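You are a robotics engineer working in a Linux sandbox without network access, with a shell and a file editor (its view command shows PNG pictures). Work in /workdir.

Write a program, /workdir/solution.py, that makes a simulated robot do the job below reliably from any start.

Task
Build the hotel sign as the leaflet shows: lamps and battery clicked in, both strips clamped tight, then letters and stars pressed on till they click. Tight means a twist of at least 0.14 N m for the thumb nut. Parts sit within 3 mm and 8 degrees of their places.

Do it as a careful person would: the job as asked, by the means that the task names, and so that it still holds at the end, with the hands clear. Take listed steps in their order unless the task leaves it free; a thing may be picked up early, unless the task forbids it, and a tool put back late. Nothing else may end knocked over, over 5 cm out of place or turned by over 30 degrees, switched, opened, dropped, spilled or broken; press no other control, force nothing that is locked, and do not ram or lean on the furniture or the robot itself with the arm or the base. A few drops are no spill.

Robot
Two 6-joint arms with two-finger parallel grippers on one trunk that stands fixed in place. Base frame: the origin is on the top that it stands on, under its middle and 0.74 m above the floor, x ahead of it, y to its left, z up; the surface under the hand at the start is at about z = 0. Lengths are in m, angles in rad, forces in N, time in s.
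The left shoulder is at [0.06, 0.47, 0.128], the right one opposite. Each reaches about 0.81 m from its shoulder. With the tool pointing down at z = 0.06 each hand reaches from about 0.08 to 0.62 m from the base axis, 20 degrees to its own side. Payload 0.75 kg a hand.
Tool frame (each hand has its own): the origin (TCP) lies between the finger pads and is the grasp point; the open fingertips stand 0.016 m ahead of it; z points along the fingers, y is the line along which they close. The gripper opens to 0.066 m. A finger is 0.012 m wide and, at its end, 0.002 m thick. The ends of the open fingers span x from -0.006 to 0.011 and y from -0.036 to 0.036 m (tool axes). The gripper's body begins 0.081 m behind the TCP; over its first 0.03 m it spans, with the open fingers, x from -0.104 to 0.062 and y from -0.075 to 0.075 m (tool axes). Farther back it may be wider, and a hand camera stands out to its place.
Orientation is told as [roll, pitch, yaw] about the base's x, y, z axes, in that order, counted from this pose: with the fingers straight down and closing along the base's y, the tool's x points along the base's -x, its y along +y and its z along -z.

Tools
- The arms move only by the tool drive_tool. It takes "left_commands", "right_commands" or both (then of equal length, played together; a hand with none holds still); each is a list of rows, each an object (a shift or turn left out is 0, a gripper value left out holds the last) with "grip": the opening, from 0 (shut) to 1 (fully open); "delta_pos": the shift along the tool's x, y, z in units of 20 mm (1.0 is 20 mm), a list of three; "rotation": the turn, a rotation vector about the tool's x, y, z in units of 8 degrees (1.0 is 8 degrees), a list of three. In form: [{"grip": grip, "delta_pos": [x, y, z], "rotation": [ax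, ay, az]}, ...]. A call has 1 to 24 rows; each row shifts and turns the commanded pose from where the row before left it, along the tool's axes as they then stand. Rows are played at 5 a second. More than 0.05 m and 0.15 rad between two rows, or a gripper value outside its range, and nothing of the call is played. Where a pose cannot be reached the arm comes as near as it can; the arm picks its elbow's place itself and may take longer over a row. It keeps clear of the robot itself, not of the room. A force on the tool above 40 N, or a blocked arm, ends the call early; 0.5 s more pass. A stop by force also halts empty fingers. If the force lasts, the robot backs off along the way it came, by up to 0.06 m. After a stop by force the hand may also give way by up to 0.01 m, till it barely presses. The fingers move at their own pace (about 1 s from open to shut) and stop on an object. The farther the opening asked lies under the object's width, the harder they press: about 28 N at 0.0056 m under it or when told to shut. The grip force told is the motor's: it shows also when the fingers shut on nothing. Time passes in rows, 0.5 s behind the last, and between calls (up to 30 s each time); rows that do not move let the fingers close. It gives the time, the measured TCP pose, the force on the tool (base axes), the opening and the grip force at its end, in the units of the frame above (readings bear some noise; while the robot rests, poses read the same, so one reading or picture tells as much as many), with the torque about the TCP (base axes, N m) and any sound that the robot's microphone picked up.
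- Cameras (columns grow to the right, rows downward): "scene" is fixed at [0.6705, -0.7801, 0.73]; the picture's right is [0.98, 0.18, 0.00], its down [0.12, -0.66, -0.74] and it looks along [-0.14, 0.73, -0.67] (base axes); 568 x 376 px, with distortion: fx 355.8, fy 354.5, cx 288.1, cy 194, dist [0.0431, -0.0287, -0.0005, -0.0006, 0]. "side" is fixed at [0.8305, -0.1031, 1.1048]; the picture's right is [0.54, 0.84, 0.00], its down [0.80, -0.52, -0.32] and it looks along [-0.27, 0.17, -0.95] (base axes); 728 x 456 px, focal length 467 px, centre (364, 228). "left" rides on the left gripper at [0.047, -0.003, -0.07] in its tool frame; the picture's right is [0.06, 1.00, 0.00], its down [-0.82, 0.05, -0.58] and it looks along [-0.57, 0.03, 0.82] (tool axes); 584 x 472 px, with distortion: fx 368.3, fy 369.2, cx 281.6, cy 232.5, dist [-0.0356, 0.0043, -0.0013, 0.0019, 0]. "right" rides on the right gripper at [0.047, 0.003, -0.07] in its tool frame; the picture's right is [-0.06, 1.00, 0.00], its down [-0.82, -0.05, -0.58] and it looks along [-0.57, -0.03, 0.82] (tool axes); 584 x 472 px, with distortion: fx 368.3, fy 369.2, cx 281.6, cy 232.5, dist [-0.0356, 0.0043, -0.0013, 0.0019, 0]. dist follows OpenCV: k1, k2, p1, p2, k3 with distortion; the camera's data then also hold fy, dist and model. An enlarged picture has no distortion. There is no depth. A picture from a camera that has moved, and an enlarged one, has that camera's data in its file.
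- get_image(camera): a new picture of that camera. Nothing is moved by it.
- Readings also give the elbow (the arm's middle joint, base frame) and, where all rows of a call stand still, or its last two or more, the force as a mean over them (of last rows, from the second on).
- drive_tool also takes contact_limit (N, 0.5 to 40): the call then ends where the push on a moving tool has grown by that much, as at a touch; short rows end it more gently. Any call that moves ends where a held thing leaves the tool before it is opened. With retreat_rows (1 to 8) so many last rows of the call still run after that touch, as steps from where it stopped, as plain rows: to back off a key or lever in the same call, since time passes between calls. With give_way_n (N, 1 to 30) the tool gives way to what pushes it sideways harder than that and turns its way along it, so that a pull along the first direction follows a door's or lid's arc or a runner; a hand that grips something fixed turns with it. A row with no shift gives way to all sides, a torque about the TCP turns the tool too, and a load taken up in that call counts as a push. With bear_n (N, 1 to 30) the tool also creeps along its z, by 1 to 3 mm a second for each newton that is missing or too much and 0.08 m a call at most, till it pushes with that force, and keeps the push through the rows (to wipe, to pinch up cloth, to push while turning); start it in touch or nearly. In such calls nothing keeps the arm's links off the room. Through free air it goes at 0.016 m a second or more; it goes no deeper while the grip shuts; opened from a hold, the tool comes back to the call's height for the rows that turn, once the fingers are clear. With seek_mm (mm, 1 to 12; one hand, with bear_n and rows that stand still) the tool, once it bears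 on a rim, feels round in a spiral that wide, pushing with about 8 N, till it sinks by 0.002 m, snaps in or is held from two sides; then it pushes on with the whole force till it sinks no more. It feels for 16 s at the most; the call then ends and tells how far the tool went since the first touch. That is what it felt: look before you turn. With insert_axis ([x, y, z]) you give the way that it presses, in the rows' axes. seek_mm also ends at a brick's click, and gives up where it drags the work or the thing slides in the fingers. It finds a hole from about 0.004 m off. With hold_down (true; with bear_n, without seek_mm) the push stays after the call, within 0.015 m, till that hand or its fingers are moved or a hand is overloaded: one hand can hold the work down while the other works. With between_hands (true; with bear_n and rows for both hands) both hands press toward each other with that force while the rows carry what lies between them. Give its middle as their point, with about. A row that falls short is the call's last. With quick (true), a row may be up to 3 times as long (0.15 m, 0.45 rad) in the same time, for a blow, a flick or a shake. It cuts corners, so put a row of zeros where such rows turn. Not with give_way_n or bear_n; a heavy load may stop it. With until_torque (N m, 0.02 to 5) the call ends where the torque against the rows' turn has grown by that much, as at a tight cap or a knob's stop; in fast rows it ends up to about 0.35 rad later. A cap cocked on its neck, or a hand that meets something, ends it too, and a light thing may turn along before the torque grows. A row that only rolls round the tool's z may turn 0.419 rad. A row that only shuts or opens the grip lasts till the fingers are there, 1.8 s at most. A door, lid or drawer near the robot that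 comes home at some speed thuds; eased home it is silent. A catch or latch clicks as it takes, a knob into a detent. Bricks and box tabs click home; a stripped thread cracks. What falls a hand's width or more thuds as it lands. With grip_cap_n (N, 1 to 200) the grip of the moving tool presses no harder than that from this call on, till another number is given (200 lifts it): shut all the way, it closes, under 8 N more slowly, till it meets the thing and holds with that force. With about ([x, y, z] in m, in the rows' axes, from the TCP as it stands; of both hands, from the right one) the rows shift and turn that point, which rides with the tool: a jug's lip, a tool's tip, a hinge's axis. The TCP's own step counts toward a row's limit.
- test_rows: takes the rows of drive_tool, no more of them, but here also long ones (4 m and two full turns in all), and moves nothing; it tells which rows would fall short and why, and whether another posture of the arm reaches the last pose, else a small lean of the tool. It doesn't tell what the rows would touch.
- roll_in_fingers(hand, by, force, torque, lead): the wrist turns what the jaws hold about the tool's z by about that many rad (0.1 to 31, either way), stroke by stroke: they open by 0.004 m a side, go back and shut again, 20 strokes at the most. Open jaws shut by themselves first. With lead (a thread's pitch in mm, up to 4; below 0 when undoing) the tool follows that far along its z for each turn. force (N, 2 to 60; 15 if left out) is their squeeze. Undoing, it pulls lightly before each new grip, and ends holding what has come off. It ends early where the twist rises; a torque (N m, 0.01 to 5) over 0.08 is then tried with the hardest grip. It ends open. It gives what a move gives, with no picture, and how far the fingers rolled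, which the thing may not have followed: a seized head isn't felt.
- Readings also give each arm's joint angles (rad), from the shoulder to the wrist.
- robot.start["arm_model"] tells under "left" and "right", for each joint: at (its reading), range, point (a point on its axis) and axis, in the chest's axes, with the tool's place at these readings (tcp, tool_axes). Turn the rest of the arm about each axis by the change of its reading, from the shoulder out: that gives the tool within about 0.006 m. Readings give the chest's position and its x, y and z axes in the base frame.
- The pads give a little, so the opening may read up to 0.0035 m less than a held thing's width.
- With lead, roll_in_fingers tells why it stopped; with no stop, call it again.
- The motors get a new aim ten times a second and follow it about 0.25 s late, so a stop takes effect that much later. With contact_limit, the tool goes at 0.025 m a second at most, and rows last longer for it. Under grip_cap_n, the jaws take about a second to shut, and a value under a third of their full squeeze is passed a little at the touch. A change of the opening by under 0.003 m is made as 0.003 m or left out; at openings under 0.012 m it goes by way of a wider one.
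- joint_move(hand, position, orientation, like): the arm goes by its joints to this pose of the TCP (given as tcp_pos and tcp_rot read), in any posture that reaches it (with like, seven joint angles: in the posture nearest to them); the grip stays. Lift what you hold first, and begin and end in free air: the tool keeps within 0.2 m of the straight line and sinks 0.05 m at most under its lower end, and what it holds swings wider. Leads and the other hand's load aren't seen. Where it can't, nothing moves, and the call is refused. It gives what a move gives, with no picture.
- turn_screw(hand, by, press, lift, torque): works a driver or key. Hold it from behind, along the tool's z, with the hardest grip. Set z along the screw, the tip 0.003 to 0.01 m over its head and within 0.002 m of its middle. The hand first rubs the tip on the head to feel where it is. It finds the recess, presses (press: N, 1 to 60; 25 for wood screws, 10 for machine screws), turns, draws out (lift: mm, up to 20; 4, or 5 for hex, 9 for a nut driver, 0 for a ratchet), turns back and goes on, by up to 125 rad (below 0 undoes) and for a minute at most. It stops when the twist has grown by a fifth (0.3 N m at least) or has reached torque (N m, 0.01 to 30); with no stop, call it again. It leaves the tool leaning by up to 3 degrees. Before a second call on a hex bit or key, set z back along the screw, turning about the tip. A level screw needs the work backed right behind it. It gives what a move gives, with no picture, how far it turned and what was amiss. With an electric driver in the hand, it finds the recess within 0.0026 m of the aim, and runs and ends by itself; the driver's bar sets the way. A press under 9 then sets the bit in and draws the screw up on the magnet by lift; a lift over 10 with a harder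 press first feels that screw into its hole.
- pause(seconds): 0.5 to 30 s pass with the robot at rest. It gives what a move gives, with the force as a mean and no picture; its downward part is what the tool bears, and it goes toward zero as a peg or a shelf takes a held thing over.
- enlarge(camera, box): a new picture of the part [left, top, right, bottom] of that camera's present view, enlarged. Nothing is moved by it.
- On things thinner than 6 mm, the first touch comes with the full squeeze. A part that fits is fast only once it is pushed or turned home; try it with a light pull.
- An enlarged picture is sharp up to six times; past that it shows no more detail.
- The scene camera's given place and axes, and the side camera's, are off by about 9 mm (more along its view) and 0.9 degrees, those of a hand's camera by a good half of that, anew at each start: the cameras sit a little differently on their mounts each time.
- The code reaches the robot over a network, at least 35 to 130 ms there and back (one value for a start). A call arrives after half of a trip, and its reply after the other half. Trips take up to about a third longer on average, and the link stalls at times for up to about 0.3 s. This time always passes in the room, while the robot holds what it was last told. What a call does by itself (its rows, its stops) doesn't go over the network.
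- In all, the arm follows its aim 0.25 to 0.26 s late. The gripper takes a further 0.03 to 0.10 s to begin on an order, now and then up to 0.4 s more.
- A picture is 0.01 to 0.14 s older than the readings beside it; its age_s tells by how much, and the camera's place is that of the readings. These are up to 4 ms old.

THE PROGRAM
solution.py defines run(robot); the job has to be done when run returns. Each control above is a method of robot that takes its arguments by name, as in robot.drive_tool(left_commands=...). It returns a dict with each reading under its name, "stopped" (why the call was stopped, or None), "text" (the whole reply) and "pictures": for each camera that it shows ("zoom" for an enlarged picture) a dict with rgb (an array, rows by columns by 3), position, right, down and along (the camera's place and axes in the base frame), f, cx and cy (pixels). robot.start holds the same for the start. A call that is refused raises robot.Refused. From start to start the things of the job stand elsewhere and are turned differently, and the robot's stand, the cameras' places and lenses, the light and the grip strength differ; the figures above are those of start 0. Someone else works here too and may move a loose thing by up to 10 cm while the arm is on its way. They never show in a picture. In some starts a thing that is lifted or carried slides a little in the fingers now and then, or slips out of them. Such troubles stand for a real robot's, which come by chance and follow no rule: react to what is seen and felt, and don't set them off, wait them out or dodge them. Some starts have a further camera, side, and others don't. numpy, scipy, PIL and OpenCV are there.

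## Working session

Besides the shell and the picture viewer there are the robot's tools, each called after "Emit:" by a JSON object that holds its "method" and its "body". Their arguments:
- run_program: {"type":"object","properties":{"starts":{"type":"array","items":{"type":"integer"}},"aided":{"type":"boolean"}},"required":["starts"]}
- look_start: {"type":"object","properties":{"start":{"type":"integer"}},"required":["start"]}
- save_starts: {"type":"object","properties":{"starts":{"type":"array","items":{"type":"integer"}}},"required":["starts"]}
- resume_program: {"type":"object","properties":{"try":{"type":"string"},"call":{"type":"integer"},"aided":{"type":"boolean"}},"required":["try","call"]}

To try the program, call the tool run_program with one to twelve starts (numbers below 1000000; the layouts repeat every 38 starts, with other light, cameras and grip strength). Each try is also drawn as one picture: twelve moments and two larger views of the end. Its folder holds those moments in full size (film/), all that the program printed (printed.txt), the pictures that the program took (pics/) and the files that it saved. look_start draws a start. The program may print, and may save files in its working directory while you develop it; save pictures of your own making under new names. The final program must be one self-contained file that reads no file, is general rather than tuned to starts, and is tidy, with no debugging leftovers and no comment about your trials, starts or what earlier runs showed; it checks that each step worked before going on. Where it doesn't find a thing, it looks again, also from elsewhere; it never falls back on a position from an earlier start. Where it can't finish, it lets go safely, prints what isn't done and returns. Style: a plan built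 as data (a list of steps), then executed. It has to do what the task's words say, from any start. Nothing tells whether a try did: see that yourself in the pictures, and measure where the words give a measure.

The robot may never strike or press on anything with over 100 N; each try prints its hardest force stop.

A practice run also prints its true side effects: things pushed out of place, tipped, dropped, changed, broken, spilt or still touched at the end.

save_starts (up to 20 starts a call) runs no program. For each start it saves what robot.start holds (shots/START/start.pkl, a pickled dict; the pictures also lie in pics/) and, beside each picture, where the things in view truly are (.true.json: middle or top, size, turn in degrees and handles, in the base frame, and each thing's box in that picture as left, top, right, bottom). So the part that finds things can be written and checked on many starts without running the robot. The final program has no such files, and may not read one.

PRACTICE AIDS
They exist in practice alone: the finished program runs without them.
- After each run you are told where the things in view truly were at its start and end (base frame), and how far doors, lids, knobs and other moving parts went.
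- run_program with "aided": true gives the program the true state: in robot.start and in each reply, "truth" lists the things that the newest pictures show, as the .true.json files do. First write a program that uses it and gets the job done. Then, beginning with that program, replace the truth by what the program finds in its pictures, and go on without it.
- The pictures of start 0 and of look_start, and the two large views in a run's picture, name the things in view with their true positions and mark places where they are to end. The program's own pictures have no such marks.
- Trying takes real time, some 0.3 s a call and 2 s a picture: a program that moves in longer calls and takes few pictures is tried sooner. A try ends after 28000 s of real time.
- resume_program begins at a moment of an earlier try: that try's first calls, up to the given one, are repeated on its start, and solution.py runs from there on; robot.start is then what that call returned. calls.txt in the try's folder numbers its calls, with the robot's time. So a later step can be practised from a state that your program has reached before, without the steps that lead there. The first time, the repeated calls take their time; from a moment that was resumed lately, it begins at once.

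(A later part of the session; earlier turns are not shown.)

```bash
cd /workdir && cat src/e_hand.py exp/dbg.py
```

```text
# ---------------------------------------------------------------- arms

OPEN = 66 * MM
JOINTS = [0, 1, 3, 4, 5, 6]
LOW = np.array([-3.0, -1.0, 0.16, -3.0, 0.25, -3.0])
HIGH = np.array([3.0, 1.39, 2.5, 3.0, 2.17, 3.0])
STIFFNESS = np.array([43.0, 130, 227, 15, 37, 10])
GIVE = np.array([2, 5, 20, 4, 14, 4]) * 0.001
SLACK = np.array([[-2, -45, -10, -2, -4, -3], [2, -6, 2, 2, 4, 3]]) * 0.001


def tool_at(tip, yaw, lean=0.0):
    """The tool's frame with the fingertips at tip; a lean above 0 swings the camera overhead."""
    R = rz(yaw) @ DOWN @ ry(lean)
    return frame(R, np.asarray(tip, float) - R @ TIP)


class Hand:
    """An arm. q is what its joints read, aim what they were told, and error what has to be
    added to q to give the tool's true pose; lag is how far they stay behind going down and up."""

    def __init__(self, robot, name):
        self.robot, self.name = robot, name
        model, picture = robot.start["arm_model"][name], robot.start["pictures"][name]
        point, chest = np.array(model["point"]), UP * robot.start["chest position"][2]
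        self.shoulder = point[1] + chest
        self.links = norm(point[3] - point[1]), norm(point[5] - point[3]), norm(model["tcp"] - point[5])
        q = self.ik(frame(np.array(model["tool_axes"]).T, model["tcp"] + chest))
        self.zero = q - np.array(model["at"])[JOINTS] * self.signs(q, model)
        self.sign = self.signs(q, model)
        self.read(robot.start)
        self.aim, self.way, self.synced = self.q.copy(), np.zeros(6), False
        self.lag = SLACK.copy()
        self.error, self.mark, self.learnt = np.zeros(6), None, self.q
        self.doubt = np.zeros((9, 9))
        self.doubt[:6, :6] = self.first_doubt()
        self.told_mount = inv(self.tcp) @ View.told(picture)
        self.mount = self.find_mount(picture)

    def signs(self, q, model):
        axes = self.jacobian(q)[3:].T @ self.fk(q)[:3, :3].T
        return np.sign((axes * np.array(model["axis"])[JOINTS]).sum(1))

    def find_mount(self, picture):
        """The camera's true place on the gripper, from where the fingers show in its picture."""
        view = View(picture, self.told_mount)
        view.rgb = 16 * np.sqrt(np.maximum(view.rgb, 0))
        fit = view.track(finger_shape(self.width / MM), np.eye(4), carry(spread(6, 0.35), inv(self.told_mount)))
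        self.mount_support = fit.support
        return inv(fit.pose) @ self.told_mount

    def read(self, reply):
        name = self.name
        self.reply = reply
        turn = Rotation.from_euler("xyz", reply[name + "_tcp_rot"]).as_matrix()
        self.tcp = frame(turn @ DOWN, reply[name + "_tcp_pos"])
        self.q = self.zero + self.sign * np.array(reply[name + "_joint angles"])[JOINTS]
        self.width = reply[name + "_width"]

    # kinematics

    def ik(self, T):
        a, b, c = self.links
        w = T[:3, 3] - c * T[:3, 2] - self.shoulder
        waist, out = math.atan2(w[1], w[0]), math.hypot(w[0], w[1])
        elbow = math.acos(np.clip((w @ w - a * a - b * b) / (2 * a * b), -1, 1))
        shoulder = math.atan2(out, w[2]) - math.atan2(b * math.sin(elbow), a + b * math.cos(elbow))
        M = (rz(waist) @ ry(shoulder + elbow)).T @ T[:3, :3]
        return np.array([waist, shoulder, elbow, math.atan2(M[1, 2], M[0, 2]),
                         math.acos(np.clip(M[2, 2], -1, 1)), math.atan2(M[2, 1], -M[2, 0])])

    def fk(self, q):
        a, b, c = self.links
        A = rz(q[0])
        R = A @ ry(q[1] + q[2]) @ rz(q[3]) @ ry(q[4]) @ rz(q[5])
        return frame(R, self.shoulder + A @ (a * ry(q[1])[:, 2] + b * ry(q[1] + q[2])[:, 2]) + c * R[:, 2])

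    def jacobian(self, q):
        T = self.fk(q)
        return np.array([offset(T, self.fk(q + 1e-5 * e)) / 1e-5 for e in np.eye(6)]).T

    def joints_for(self, T):
        return self.ik(T) - self.error

    def room(self, T):
        """How far the joints stay from their ends at this pose; below 0 it is out of reach."""
        q = self.joints_for(T)
        return float(min((q - LOW).min(), (HIGH - q).min(), self.ik(T)[2] - 0.05))

    @property
    def pose(self):
        return self.fk(self.q + self.error)

    @property
    def tip(self):
        return apply(self.pose, TIP)

    # learning the joints' errors

    def first_doubt(self):
        """The joints are off by some degrees, in such a way that the fingertips stay near."""
        J = self.jacobian(self.ik(tool_at((0.42, 0.55 * self.shoulder[1], 0.05), 0)))[:3]
        return np.linalg.inv(np.eye(6) / (3 * DEG) ** 2 + J.T @ J / (6 * MM) ** 2)

    def learn(self, view, fit, height=0.0):
        """Improve error by the fit of a thing that lies level, and return the thing's pose."""
        seen = inv(view.camera) @ fit.pose
        drift = 0.0008 + 0.004 * norm(self.q - self.learnt)
        self.doubt[:6, :6] += np.eye(6) * drift ** 2
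        noise = 6 * fit.cov + spread(0.3, 0.15)

        def miss(x):
            return offset(self.fk(self.q + x[:6]) @ self.mount @ seen, flat(x[6], x[7], height, x[8]))

        for fresh in (self.mark is None, True):
            doubt = self.doubt.copy()
            if fresh:
                self.mark = np.r_[fit.pose[:2, 3], yaw_of(fit.pose)]
                doubt[6:], doubt[:, 6:] = 0, 0
                doubt[6:, 6:] = np.diag([0.1, 0.1, 1.0]) ** 2
            start = x = np.r_[self.error, self.mark]
            for _ in range(3):
                r = miss(x)
                H = np.array([(miss(x + 1e-5 * e) - r) / 1e-5 for e in np.eye(9)]).T
                r = r + H @ (start - x)
                S = np.linalg.inv(H @ doubt @ H.T + noise)
                x = start - doubt @ H.T @ S @ r
            self.surprise = r @ S @ r
            if self.surprise < 25:
                self.error, self.mark, self.learnt = x[:6], x[6:], self.q
                self.doubt = doubt - doubt @ H.T @ S @ H @ doubt
                break
        view.camera = self.pose @ self.mount
        return view.camera @ seen

    def unsure(self, T):
        """Covariance of the pose T of a level thing as this hand's camera will find it."""
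        J = self.jacobian(self.q + self.error)
        return carry(J @ self.doubt[:6, :6] @ J.T, inv(self.pose) @ T)

    # moving

    def jump(self, q):
        """Go by the joints; this also sets anew what they were told."""
        T = self.fk(q)
        reading = np.zeros(7)
        reading[JOINTS] = (q - self.zero) * self.sign
        turn = Rotation.from_matrix(T[:3, :3] @ DOWN).as_euler("xyz")
        self.read(self.robot.joint_move(hand=self.name, position=T[:3, 3].tolist(),
                                        orientation=turn.tolist(), like=reading.tolist()))
        self.aim, self.way, self.synced = q.copy(), np.sign(q - self.aim), True

    def play(self, aims, grip=None, **options):
        """Send the joints through these aims, in as many rows as that takes."""
        rows, last = [], self.aim
        for aim in aims:
            whole = offset(self.fk(last), self.fk(aim))
            count = math.ceil(max(norm(whole[:3]) / 0.04, norm(whole[3:]) / 0.13, 1))
            poses = [self.fk(q) for q in np.linspace(last, aim, count + 1)]
            for step in map(offset, poses, poses[1:]):
                rows.append({"delta_pos": (step[:3] / 0.02).tolist(), "rotation": (step[3:] / (8 * DEG)).tolist()})
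                if grip is not None:
                    rows[-1]["grip"] = float(np.clip(grip / OPEN, 0, 1))
            self.way = np.where(np.abs(aim - last) > 0.0005, np.sign(aim - last), self.way)
            last = aim
        self.aim = np.array(last)
        for i in range(0, len(rows), 24):
            self.read(self.robot.drive_tool(**{self.name + "_commands": rows[i:i + 24]}, **options))
            if self.reply["stopped"]:
                self.aim, self.synced = self.q + self.lag.mean(0), False
                break
        return self.reply

    def glide(self, T, step=0.03, grip=None, **options):
        """Move the tool along a straight line to T, making up for the joints' friction."""
        start, before = self.pose, self.q
        d = offset(start, T)
        count = math.ceil(max(norm(d[:3]) / step, norm(d[3:]) / 0.1, 1))
        path = [self.q] + [self.joints_for(start @ nudge(d * (i + 1) / count)) for i in range(count)]
        aims, lag = [], self.aim - self.q
        for a, b in zip(path, path[1:]):
            lag = np.where(np.abs(b - a) * count < 0.0007, lag, np.where(b > a, self.lag[1], self.lag[0]))
            aims.append(b + lag)
        reply = self.play(aims, grip, **options)
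        if self.synced and not options:
            last = path[-1] - path[-2]
            for j in np.flatnonzero((np.abs(self.q - before) > 0.003) & ((self.q - before) * last > 0)):
                way = int(last[j] > 0)
                change = np.clip(self.aim[j] - self.q[j] - self.lag[way, j], -0.008, 0.008)
                self.lag[way, j] += (0.5 if j == 1 else 0.0) * change
        return reply

    def levers(self, point):
        """How each joint shifts a point that rides with the tool, and turns the tool (base axes)."""
        J, T = self.jacobian(self.q + self.error), self.pose
        turn = T[:3, :3] @ J[3:]
        return np.vstack([T[:3, :3] @ J[:3] - skew(point - T[:3, 3]) @ turn, turn])

    def inch(self, point, shift, turn=0.0):
        """Shift a point that rides with the tool and turn the tool about the upright, by elbow and
        wrist alone: waist and shoulder stick too much for small steps, so they are left at rest."""
        step = np.r_[0, 0, np.linalg.solve(self.levers(point)[[0, 1, 2, 5], 2:], np.r_[shift, turn])]
        way = np.where(np.abs(step) > 0.001, np.sign(step), self.way)
        aim = self.aim + step + (way - self.way) * (SLACK[1] - SLACK[0]) * 0.4
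        aim = np.clip(aim, self.q + step + SLACK[0] - GIVE, self.q + step + SLACK[1] + GIVE)
        aim[:2] = (self.q + self.lag.mean(0))[:2]
        return self.play([aim, aim])

    def bear(self, point, force):
        """Push straight down on a point with about this force."""
        torque = -force * self.levers(point)[2]
        aim = self.q + torque / STIFFNESS + np.where(torque > 0, SLACK[1], SLACK[0])
        count = math.ceil(norm(offset(self.fk(self.aim), self.fk(aim))[:3]) / 0.012)
        return self.play(list(np.linspace(self.aim, aim, count + 1)[1:]) + [aim] * 3)

    def grip(self, opening):
        return self.play([self.aim], opening)

    def look(self):
        picture = self.robot.get_image(camera=self.name)["pictures"][self.name]
        view = View(picture, self.pose @ self.mount)
        front, back, heel, ridge = np.array(FINGER) + (0, self.width / MM / 2, 0)
        outline = np.array([ridge + (ridge - front) * 0.6, front, back, heel + (heel - back) * 0.5])
        for k in (-1, 1):
            uv, side = view.pixels(outline * (MM, k * MM, MM), self.pose), view.c[0] + k * 2000
            cv2.fillPoly(view.free, [np.round(np.vstack([uv, (side, 2000), (side, uv[0, 1])])).astype(np.int32)], 0)
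        view.free = cv2.erode(view.free, np.ones((5, 5)))
        return view


import time, pickle
_LOG=open('log.txt','w',buffering=1)
np.set_printoptions(precision=1,suppress=True,linewidth=220)
def log(*a): print(*a,file=_LOG)
def six(d): return np.r_[d[:3]/MM,d[3:]/DEG]
def p4(T): return np.r_[T[:3,3]/MM,yaw_of(T)/DEG,tilt_of(T)/DEG]
TRUTH={}
def _note(s,tag,r,q0):
    n=s.name
    for t in r.get('truth') or []: TRUTH.setdefault(t['name'],[]).append(t)
    extra=[(k,v) for k,v in r.items() if not k.startswith(('left','right','chest','time','text','stopped','pictures','truth'))]
    log(n[0],tag,'t',r['time'],'tip',s.tip*1000,'dq',np.round((s.q-q0)*1000).astype(int),'lag',np.round((s.aim-s.q)*1000).astype(int),'F',r[n+'_force'],'w',r[n+'_width'],r[n+'_gripper_force'],r['stopped'] or '',extra or '')
_RAW={}
def _wrap(name):
    _RAW[name]=getattr(Hand,name)
    f=getattr(Hand,name)
    def g(s,*a,**k):
        q0=s.q; r=f(s,*a,**k); _note(s,name+(str({x:y for x,y in k.items()}) if k else ''),s.reply,q0); return r
    setattr(Hand,name,g)
_wrap('jump'); _wrap('play')
_N=[0]
def shot(v,items,tag,scale=1):
    im=cv2.resize(np.clip(v.rgb,0,255).astype(np.uint8)[:,:,::-1],None,fx=scale,fy=scale,interpolation=cv2.INTER_CUBIC)
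    for shape,T in items:
        _,uv,n,col,w,J=v.edges(shape,T)
        if not len(uv): continue
        gap,clear=v.match(uv,n,col,2)
        for p,g,c in zip(uv,gap,clear):
            x,y=((p+0.5)*scale-0.5).round().astype(int)
            cv2.rectangle(im,(x,y),(x,y),(0,255,0) if abs(g)<1 and c>0.4 else (255,0,255),-1)
    _N[0]+=1; cv2.imwrite(f'v{_N[0]:03d}_{tag}.png',im)
    pickle.dump(dict(rgb=np.clip(v.rgb,0,255).astype(np.float16),f=v.f,c=v.c,free=v.free,camera=v.camera,poses=[T for _,T in items]),open(f'v{_N[0]:03d}_{tag}.pkl','wb'))
    log('  shot',_N[0],tag)
def truth(robot,name):
    r=robot.get_image(camera='scene'); out=[]
    for t in r.get('truth') or robot.start['truth']:
        if name in t['name']: out.append(flat(*t['centre'][:2],t['foot_top_z'][0],t['yaw']*DEG))
    return out
def see_case(h,T,cov,tag='case',learn=True,name='case',height=0.0):
    v=h.look(); f=v.track(SHAPES[name],T,cov+h.unsure(T))
    P=h.learn(v,f,height) if learn and f.support>0.55 else f.pose
    log(' ',name,'sup %.2f'%f.support,'raw',p4(f.pose),'->',p4(P),'sur %.1f'%getattr(h,'surprise',0),'err',h.error/DEG,'sd',np.sqrt(np.diag(h.doubt))[:6]/DEG)
    shot(v,[(SHAPES[name],P)],tag); return P,v
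def hop(h,T):
    if h.tip[2]<0.075: h.glide(shifted(h.pose,UP*(0.085-h.tip[2])))
    h.jump(h.joints_for(T)+h.lag.mean(0))
def choose(h,T,target,zt,yaws=(0,math.pi),flips=(0,math.pi),at=(0,0),leans=range(-30,26,5)):
    best=None
    for y in yaws:
      for fl in flips:
        for lean in leans:
            G=tool_at((*at,zt),y,lean*DEG); P=target@flat(0,0,0,fl)
            room=min(h.room(T@G),h.room(P@G),h.room(shifted(P@G,UP*0.05)),h.room(shifted(T@G,UP*0.06)))
            el=min(h.ik(T@G)[2],h.ik(P@G)[2])
            c=abs(lean)*(1.3 if lean<0 else 1)+60*max(0,0.8-el)
            if room>0 and (best is None or c<best[0]): best=(c,G,fl,lean,el)
    return best
def insert(h,name,K,C,place,top,depth,press=False,base='case',tries=6):
    hop(h,shifted(C@place,UP*(top+0.05))@inv(K))
    h.glide(shifted(C@place,UP*(top+0.022))@inv(K)); K,C,d=both(h,name,K,C,place,base=base)
    h.glide(shifted(C@place,UP*(top+0.006))@inv(K)); h.play([h.aim])
    for n in range(tries):
        K,C,d=both(h,name,K,C,place,base=base,learn=n==0)
        if d[2]<top-0.003 or (press and n and norm(d[:2])<0.001): break
        def fix(z):
            P=h.pose@K; S=C@place; h.inch(P[:3,3],S[:3,3]+UP*z-P[:3,3],wrap(yaw_of(S)-yaw_of(P)))
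            d=offset(S,h.pose@K); log('   enc',six(d)); return d
        if d[2]<top+0.001: d=fix(top+0.004)
        for k in range(3):
            if norm(d[:2])<0.0007 and abs(d[5])<0.004: break
            d=fix(top+0.004)
        d=fix(top-depth)
    log('  ENTERED after',n)
    for F in (15,24,32) if press else ():
        r=h.bear((h.pose@K)[:3,3],F); log('   bear',F,r.get(h.name+'_mean force')); K,C,d=both(h,name,K,C,place,base=base,learn=False)
        if 'snap' in r.get('heard',''): break
    if press: h.play([h.q+SLACK.mean(0)])
    return K,C
def survey(h,C):
    az=math.atan2(C[1,3]-h.shoulder[1],C[0,3]-h.shoulder[0]); cov=spread((8,8,3),(1,1,3))
    for dy,z,dx,lean in((0,.13,0.0,0),(.9,.10,0.0,0),(-.9,.10,0,0),(0,.07,-0.06,-15)):
        for r in np.arange(0,0.3,0.01):
            p=C[:3,3]+UP*z+rz(az+dy)@[dx-0.03,0,0]-rz(az)@[r,0,0]
            T=tool_at(p,az+dy,lean*DEG)
            if h.room(T)>0.1: break
        hop(h,T); C,_=see_case(h,C,cov); C=flat(*C[:2,3],0,yaw_of(C)); cov=spread(3,1)
    return C
def see(h,name,T,cov,tag=None,v=None):
    v=v or h.look(); f=v.track(SHAPES[name],T,cov); log(' ',name,'sup %.2f'%f.support,f.count,p4(f.pose),'sd',six(np.sqrt(np.diag(f.cov))))
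    shot(v,[(SHAPES[name],f.pose)],tag or name); return f.pose
def level(T): return flat(*T[:3,3],yaw_of(T))
def pick(h,name,T,G,opening):
    hop(h,shifted(T@G,UP*0.07)); h.grip(opening)
    T=see(h,name,T,spread((4,4,2),(2,2,4)))
    h.glide(shifted(level(T)@G,UP*0.028)); T=see(h,name,T,spread((2,2,1),(1,1,2)))
    T=level(T); h.glide(T@G); h.grip(0); K=inv(h.pose)@T
    h.glide(shifted(h.pose,UP*0.06)); T=see(h,name,h.pose@K,spread(1.5,3),'held'); K=inv(h.pose)@T
    log('  in hand',six(offset(inv(G),K))); return K
def cover(v,shape,T):
    P=np.vstack([shape.point]); cv2.fillConvexPoly(v.free,cv2.convexHull(np.round(v.pixels(P,T)).astype(np.int32)),0); v.free=cv2.erode(v.free,np.ones((5,5)))
def both(h,name,K,C,place,tag='both',base='case',learn=True,cov=spread(1,2)):
    v=h.look(); f=v.track(SHAPES[name],h.pose@K,cov); K=inv(h.pose)@f.pose
    free=v.free.copy(); cover(v,SHAPES[name],f.pose)
    g=v.track(SHAPES[base],C,spread((2,2,0.5),(0.3,0.3,1))+h.unsure(C))
    C=h.learn(v,g,round(C[2,3],3) if 'strip' in base else 0) if learn else g.pose
    d=offset(C@place,h.pose@K)
    log('  both sup %.2f %.2f'%(f.support,g.support),'rel',six(d),'K',six(offset(np.eye(4),K))[:3],'case',p4(C))
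    v.free=free; shot(v,[(SHAPES[name],h.pose@K),(SHAPES[base],C)],tag); return K,C,d
```

```bash
cd /workdir && cat exp/e9.py exp/e7.py dev.py sl.sh mk.sh lay2.py mont.py; cat shots/0/pics/*scene*.true.json | head -80; ls shots/0 shots/0/pics runs
```

```text
def run(robot):
    L=Hand(robot,'left'); R=Hand(robot,'right')
    C=truth(robot,'case')[0]
    hop(L,tool_at((0.35,0.45,0.15),0))
    C=survey(R,C)
    data=[]; rng=np.random.default_rng(0)
    hop(R,tool_at(C[:3,3]+UP*0.06,0)); R.grip(0); R.glide(tool_at(C[:3,3]+UP*0.022,0))
    for F in (5,10,15,20,25,30):
        q=R.q.copy(); R.bear(R.tip,F); a=R.aim.copy()
        for i in range(3):
            r=R.reply; J=R.levers(R.pose[:3,3]); data.append((R.aim-R.q,J.T@np.r_[r.get('right_mean force',r['right_force']),r['right_moment']]))
            if F>12 and i<2: b=a+rng.normal(size=6)*[.012,0,0,.02,.015,.03]; _RAW['play'](R,[b,b,b])
    pickle.dump(data,open('stiff.pkl','wb'))
    R.play([R.q+SLACK.mean(0)]); R.glide(shifted(R.pose,UP*0.06),grip=0.066); C,_=see_case(R,C,spread(3,1))
    sign=case_shape()
    def do(name,T,place,zt,opening,top,depth,flips,leans=(0,)):
        c,G,fl,lean,el=choose(R,T,C@place,zt,flips=flips,leans=leans,yaws=(0,math.pi) if name!='bar' else (math.pi/2,-math.pi/2)); log('PART',name,fl,lean,el)
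        K=pick(R,name,T,G,opening); place=place@flat(0,0,0,fl)
        return insert(R,name,K,C,place,top,depth)+(place,)
    for name,y,s in (('letter strip',-35,letter_strip_shape()),('star strip',35,star_strip_shape())):
        K,C,place=do(name,truth(robot,name)[0],flat(0,y*MM,RIM*MM),0.0,0.066,0.013,0.007,(0,))
        R.glide(shifted(C@place,UP*0.002)@inv(K)); both(R,name,K,C,place,learn=False)
        R.grip(0.058); R.glide(shifted(R.pose,UP*0.06)); see(R,name,C@place,spread(2,1))
        SHAPES['case']=sign.add(s,place).done()
    x=max((-END,END),key=lambda x:-norm(apply(C,[x*MM,0,0])-R.shoulder))
    K,C,place=do('bar',truth(robot,'bar')[0],flat(x*MM,0,0.027),0.001,0.034,0.020,0.007,(0,math.pi))
    R.glide(shifted(C@place,UP*0.001)@inv(K)); both(R,'bar',K,C,place,learn=False)
    R.grip(0.028); R.glide(shifted(R.pose,UP*0.06)); see(R,'bar',C@place,spread(2,1))
    SHAPES['case']=sign.add(bar_shape(),place).done()
    T=level(truth(robot,'nut')[0]); T=flat(*T[:3,3],0)
    K,C,place=do('nut',T,flat(x*MM,0,0.035,-yaw_of(C)+30*DEG),0.004,0.038,0.012,0.006,(0,))
    for i in range(5):
        r=robot.roll_in_fingers(hand='right',by=6.28,force=15,lead=1.0,torque=0.2); R.read(r)
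        log('ROLL',r['text'][r['text'].index('chest axes'):][50:],r['time'],R.tip*1000,R.q*1000,r['right_width'],r['right_moment'])
        both(R,'nut',K,C,place,learn=False,cov=spread(3,2))
        t=robot.get_image(camera='scene').get('truth'); log([(x['centre'],x['yaw']) for x in t if 'nut' in x['name']])
BAND=np.array([[-2,-27,-10,-2,-4,-3],[2,-27,2,2,4,3]])*1e-3
def fine_dq(h,shift):
    J=h.jacobian(h.q+h.error); R=h.pose[:3,:3]
    A=np.vstack([R@(J[:3]-skew(TIP)@J[3:]),(R@J[3:])[2:]])
    return np.r_[0,0,np.linalg.solve(A[:,2:],np.r_[shift,0])]
def run(robot):
    L=Hand(robot,'left'); L.grip(0.02); rng=np.random.default_rng(0); play=_RAW['play']
    for tip,yaw,lean in (((0.42,-0.08,0.08),90,28),((0.42,0.0,0.08),90,25),((0.40,0.12,0.08),-90,0)):
        T=tool_at(tip,yaw*DEG,lean*DEG); hop(L,T); log('q',L.q*1000)
        for variant in ('inc','lag','over'):
            hop(L,T); L.play([L.aim,L.aim]); E=[]; home=L.tip.copy(); way=np.zeros(6)
            for i in range(16):
                up=i%2==0
                goal=home+np.r_[rng.normal(size=2)*0.0015,0.003 if up else -0.003]
                dq=fine_dq(L,goal-L.tip)
                if variant=='inc':
                    s=np.where(np.abs(dq)>0.001,np.sign(dq),way); aims=[L.aim+dq+(s-way)*(BAND[1]-BAND[0])/2]; way=s; aims*=2
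                elif variant=='lag':
                    a=np.where(np.abs(dq)>0.001,L.q+dq+np.where(dq>0,BAND[1],BAND[0]),L.aim); a[:2]=L.aim[:2]; aims=[a,a]
                else:
                    a=L.q+dq+np.array([0,0,-10 if up else 2,2,4 if up else -4,3])*1e-3; a[:2]=L.aim[:2]
                    b=a+np.array([0,0,0,-15,0,-15])*1e-3-np.array([0,0,1,0,-1,0])*(-0.012 if up else 0.012)*(abs(dq[2])<0.012)
                    aims=[b,b,a,a]
                play(L,aims); e=(L.tip-goal)*1000; az=L.q[0]; E.append(np.r_[rz(-az)@e,up])
            E=np.array(E); log(variant,'rms rad/tan/z',np.sqrt((E[:,:3]**2).mean(0)),'mean down',E[1::2,:3].mean(0),'sd down',E[1::2,:3].std(0),'max',np.abs(E[:,:3]).max(0))
import pickle, glob, sys, time, json
_ns=globals()
for _f in sorted(glob.glob('/workdir/src/[a-d]_*.py')): exec(compile(open(_f).read(),_f,'exec'),_ns)
from mont import mont
def draw(v,items,scale=2,crop=None):
    im=cv2.resize(np.clip(v.rgb,0,255).astype(np.uint8)[:,:,::-1],None,fx=scale,fy=scale,interpolation=cv2.INTER_CUBIC)
    m=cv2.resize(v.free,None,fx=scale,fy=scale,interpolation=cv2.INTER_NEAREST)
    cs,_=cv2.findContours(m,cv2.RETR_LIST,cv2.CHAIN_APPROX_SIMPLE); cv2.drawContours(im,cs,-1,(255,120,0),1)
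    for shape,T in items:
        _,uv,n,col,w,J=v.edges(shape,T)
        if not len(uv): continue
        gap,clear=v.match(uv,n,col,2)
        for p,g,c in zip(uv,gap,clear):
            x,y=((p+0.5)*scale-0.5).round().astype(int)
            cv2.rectangle(im,(x,y),(x+(scale>1),y+(scale>1)),(0,255,0) if abs(g)<1 and c>0.4 else (255,0,255),-1)
    if crop is not None:
        x,y,r=[int(k*scale) for k in crop]; im=cv2.copyMakeBorder(im,r,r,r,r,0); x=np.clip(x,0,im.shape[1]-2*r); y=np.clip(y,0,im.shape[0]-2*r); im=im[y:y+2*r,x:x+2*r].copy()
    return im
def rectify(v,T,z,xr,yr,res,grid=10):
    xs=np.arange(xr[0],xr[1],res); ys=np.arange(yr[1],yr[0],-res); X,Y=np.meshgrid(xs,ys)
    uv=v.pixels(np.stack([X,Y,0*X+z],-1)*MM,T).astype(np.float32)
    im=np.clip(cv2.remap(v.rgb,uv,None,cv2.INTER_CUBIC),0,255).astype(np.uint8)[:,:,::-1].copy()
    if grid:
      for x in np.arange(np.ceil(xr[0]/grid)*grid,xr[1],grid):
        for y in np.arange(np.ceil(yr[0]/grid)*grid,yr[1],grid):
            cv2.drawMarker(im,(int(round((x-xr[0])/res)),int(round((yr[1]-y)/res))),(0,200,0) if abs(x)>1e-6 and abs(y)>1e-6 else (255,0,255),cv2.MARKER_CROSS,5,1)
    return im
def pk(f): return pickle.load(open(f,'rb'))
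np.set_printoptions(precision=2,suppress=True,linewidth=160)
def six(d): return np.r_[d[:3]/MM,d[3:]/DEG]
def loadv(f):
    d=pk(f); v=View.__new__(View); v.rgb=d['rgb'].astype(np.float32); v.f,v.c,v.free,v.camera=d['f'],d['c'],d['free'],d['camera']; v.size=np.array(v.rgb.shape[1::-1]); return v,d['poses']
#!/bin/bash
grep -v "shot" "$1" | sed 's/ w 0.*\(\[(.*\)$/ \1/; s/ case \[.*//; s/ sd \[.*//; s/  */ /g; s/\[ /[/g; s/ \]/]/g' | cut -c1-${2:-200}
#!/bin/bash
cd /workdir; cat src/[a-e]_*.py exp/dbg.py "$@" > solution.py; python3 -m py_compile solution.py
from lay import *
ims=[]
for s in range(38):
    st=pickle.load(open(f'shots/{s}/start.pkl','rb')); p=st['pictures']['side']; res=0.003
    xs=np.arange(0.76,0.16,-res); ys=np.arange(0.55,-0.45,-res); X,Y=np.meshgrid(xs,ys,indexing='ij')
    uv=proj(p,np.stack([X,Y,0*X+0.006],-1)).astype(np.float32); im=cv2.remap(p['rgb'][:,:,::-1],uv[...,0],uv[...,1],cv2.INTER_LINEAR)
    px=lambda x,y:(int((0.55-y)/res),int((0.76-x)/res))
    for sy in(0.47,-0.47): cv2.circle(im,px(0.06,sy),int(0.57/res),(0,255,0),1)
    for x in (0.3,0.4,0.5,0.6):
        for y in np.arange(-0.3,0.31,0.1): cv2.drawMarker(im,px(x,y),(255,0,255) if abs(y)<0.01 else (255,255,0),cv2.MARKER_CROSS,5,1)
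    ims.append(im)
mont(ims[:36],6,'tmp/m.png',labels=[str(i) for i in range(36)])
import sys, cv2, numpy as np
def mont(files, cols, out, scale=1.0, labels=None):
    ims=[cv2.imread(f) if isinstance(f,str) else f for f in files]
    h=max(i.shape[0] for i in ims); w=max(i.shape[1] for i in ims)
    rows=(len(ims)+cols-1)//cols
    M=np.zeros((rows*h,cols*w,3),np.uint8)
    for k,i in enumerate(ims):
        y,x=(k//cols)*h,(k%cols)*w
        M[y:y+i.shape[0],x:x+i.shape[1]]=i
        lab=labels[k] if labels else (files[k][-28:] if isinstance(files[k],str) else str(k))
        cv2.putText(M,lab,(x+3,y+14),cv2.FONT_HERSHEY_SIMPLEX,0.45,(0,255,255),1)
    if scale!=1: M=cv2.resize(M,None,fx=scale,fy=scale,interpolation=cv2.INTER_AREA if scale<1 else cv2.INTER_CUBIC)
    cv2.imwrite(out,M)
if __name__=='__main__':
    mont(sys.argv[4:],int(sys.argv[2]),sys.argv[1],float(sys.argv[3]))
{"time_s": 0.0, "things": [{"name": "light box case", "centre": [0.547, 0.026, 0.024], "size": [0.284, 0.122, 0.047], "yaw": 162.0, "tilt": 0, "foot_top_z": [0.0, 0.047], "box": [246, 154, 348, 214]}, {"name": "letter strip", "centre": [0.53, -0.343, 0.022], "size": [0.282, 0.05, 0.012], "yaw": 180.0, "tilt": 0, "foot_top_z": [0.016, 0.028], "box": [197, 262, 323, 303]}, {"name": "star strip", "centre": [0.53, -0.425, 0.022], "size": [0.282, 0.05, 0.012], "yaw": 180.0, "tilt": 0, "foot_top_z": [0.016, 0.028], "box": [182, 292, 318, 340]}, {"name": "clamp bar", "centre": [0.46, -0.279, 0.02], "size": [0.02, 0.116, 0.008], "yaw": 90.0, "tilt": 0, "foot_top_z": [0.016, 0.024], "box": [214, 246, 263, 262]}, {"name": "clamp bar", "centre": [0.46, -0.227, 0.02], "size": [0.02, 0.116, 0.008], "yaw": 90.0, "tilt": 0, "foot_top_z": [0.016, 0.024], "box": [222, 231, 268, 245]}, {"name": "lamp module", "centre":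 [0.469, 0.162, 0.01], "size": [0.042, 0.018, 0.013], "yaw": -167.0, "tilt": 18, "foot_top_z": [0.0, 0.021], "box": [274, 148, 287, 156]}, {"name": "lamp module", "centre": [0.35, 0.291, 0.007], "size": [0.042, 0.018, 0.013], "yaw": -51.0, "tilt": 0, "foot_top_z": [0.0, 0.013], "box": [251, 124, 260, 133]}, {"name": "lamp module", "centre": [0.504, 0.389, 0.013], "size": [0.042, 0.018, 0.013], "yaw": -68.0, "tilt": 0, "foot_top_z": [0.006, 0.019], "box": [299, 113, 305, 122]}, {"name": "lamp module", "centre": [0.343, 0.384, 0.007], "size": [0.042, 0.018, 0.013], "yaw": 113.0, "tilt": 0, "foot_top_z": [0.0, 0.013], "box": [257, 111, 264, 119]}, {"name": "battery pack", "centre": [0.585, -0.255, 0.014], "size": [0.056, 0.028, 0.015], "yaw": 90.0, "tilt": 0, "foot_top_z": [0.006, 0.021], "box": [283, 245, 299, 268]}, {"name": "thumb nut", "centre": [0.65, -0.28, 0.013], "size": [0.022, 0.021, 0.014], "yaw": 90.0, "tilt": 0, "foot_top_z": [0.006, 0.02], "box": [311, 264, 321, 275]}, {"name": "thumb nut", "centre": [0.65, -0.228, 0.013], "size": [0.022, 0.021, 0.014], "yaw": 90.0, "tilt": 0, "foot_top_z": [0.006, 0.02], "box": [314, 248, 323, 257]}, {"name": "h-shaped letter", "centre": [0.628, 0.43, 0.011], "size": [0.034, 0.04, 0.014], "yaw": -15.0, "tilt": 10, "foot_top_z": [0.0, 0.022], "box": [330, 113, 342, 121]}, {"name": "o-shaped letter", "centre": [0.683, 0.166, 0.011], "size": [0.034, 0.04, 0.014], "yaw": 69.0, "tilt": 11, "foot_top_z": [0.0, 0.023], "box": [337, 153, 353, 166]}, {"name": "t-shaped letter", "centre": [0.588, 0.37, 0.013], "size": [0.034, 0.04, 0.014], "yaw": 90.0, "tilt": 0, "foot_top_z": [0.006, 0.02], "box": [317, 119, 329, 126]}, {"name": "e-shaped letter", "centre": [0.57, 0.177, 0.013], "size": [0.034, 0.04, 0.014], "yaw": -61.0, "tilt": 0, "foot_top_z":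 [0.006, 0.02], "box": [304, 148, 318, 159]}]}runs:
003_start1
004_start1
005_start3
006_start25
006_start3
006_start32
007_start3
008_start12
008_start20
008_start3
008_start7
009_start3
010_start37
011_start37
012_start37
013_start11
013_start37
014_start37
015_start3

shots/0:
pics
start.pkl

shots/0/pics:
000_left.json
000_left.png
000_left.true.json
000_right.json
000_right.png
000_right.true.json
000_scene.json
000_scene.png
000_scene.true.json
000_side.json
000_side.png
000_side.true.json
```

View /workdir/start0/pics/000_side.png

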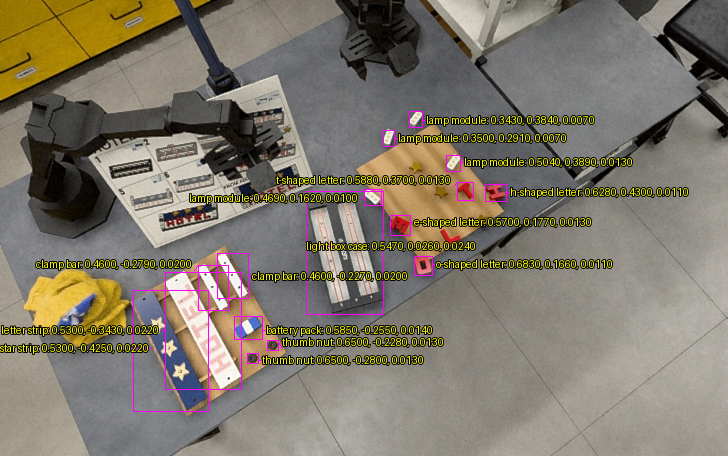

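View /workdir/start0/pics/000_scene.png

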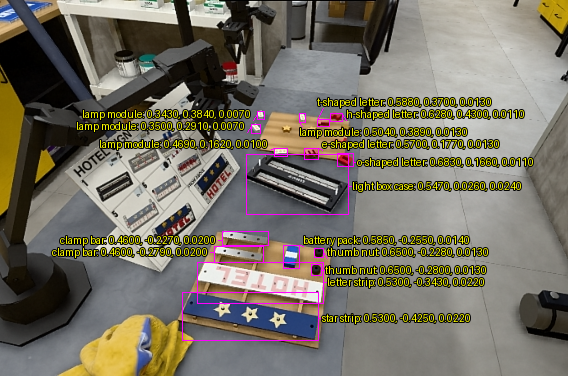

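```bash
cd /workdir && python3 lay2.py && python3 -c "
import cv2; im=cv2.imread('tmp/m.png'); print(im.shape)"
```

```text
(1200, 2004, 3)
```

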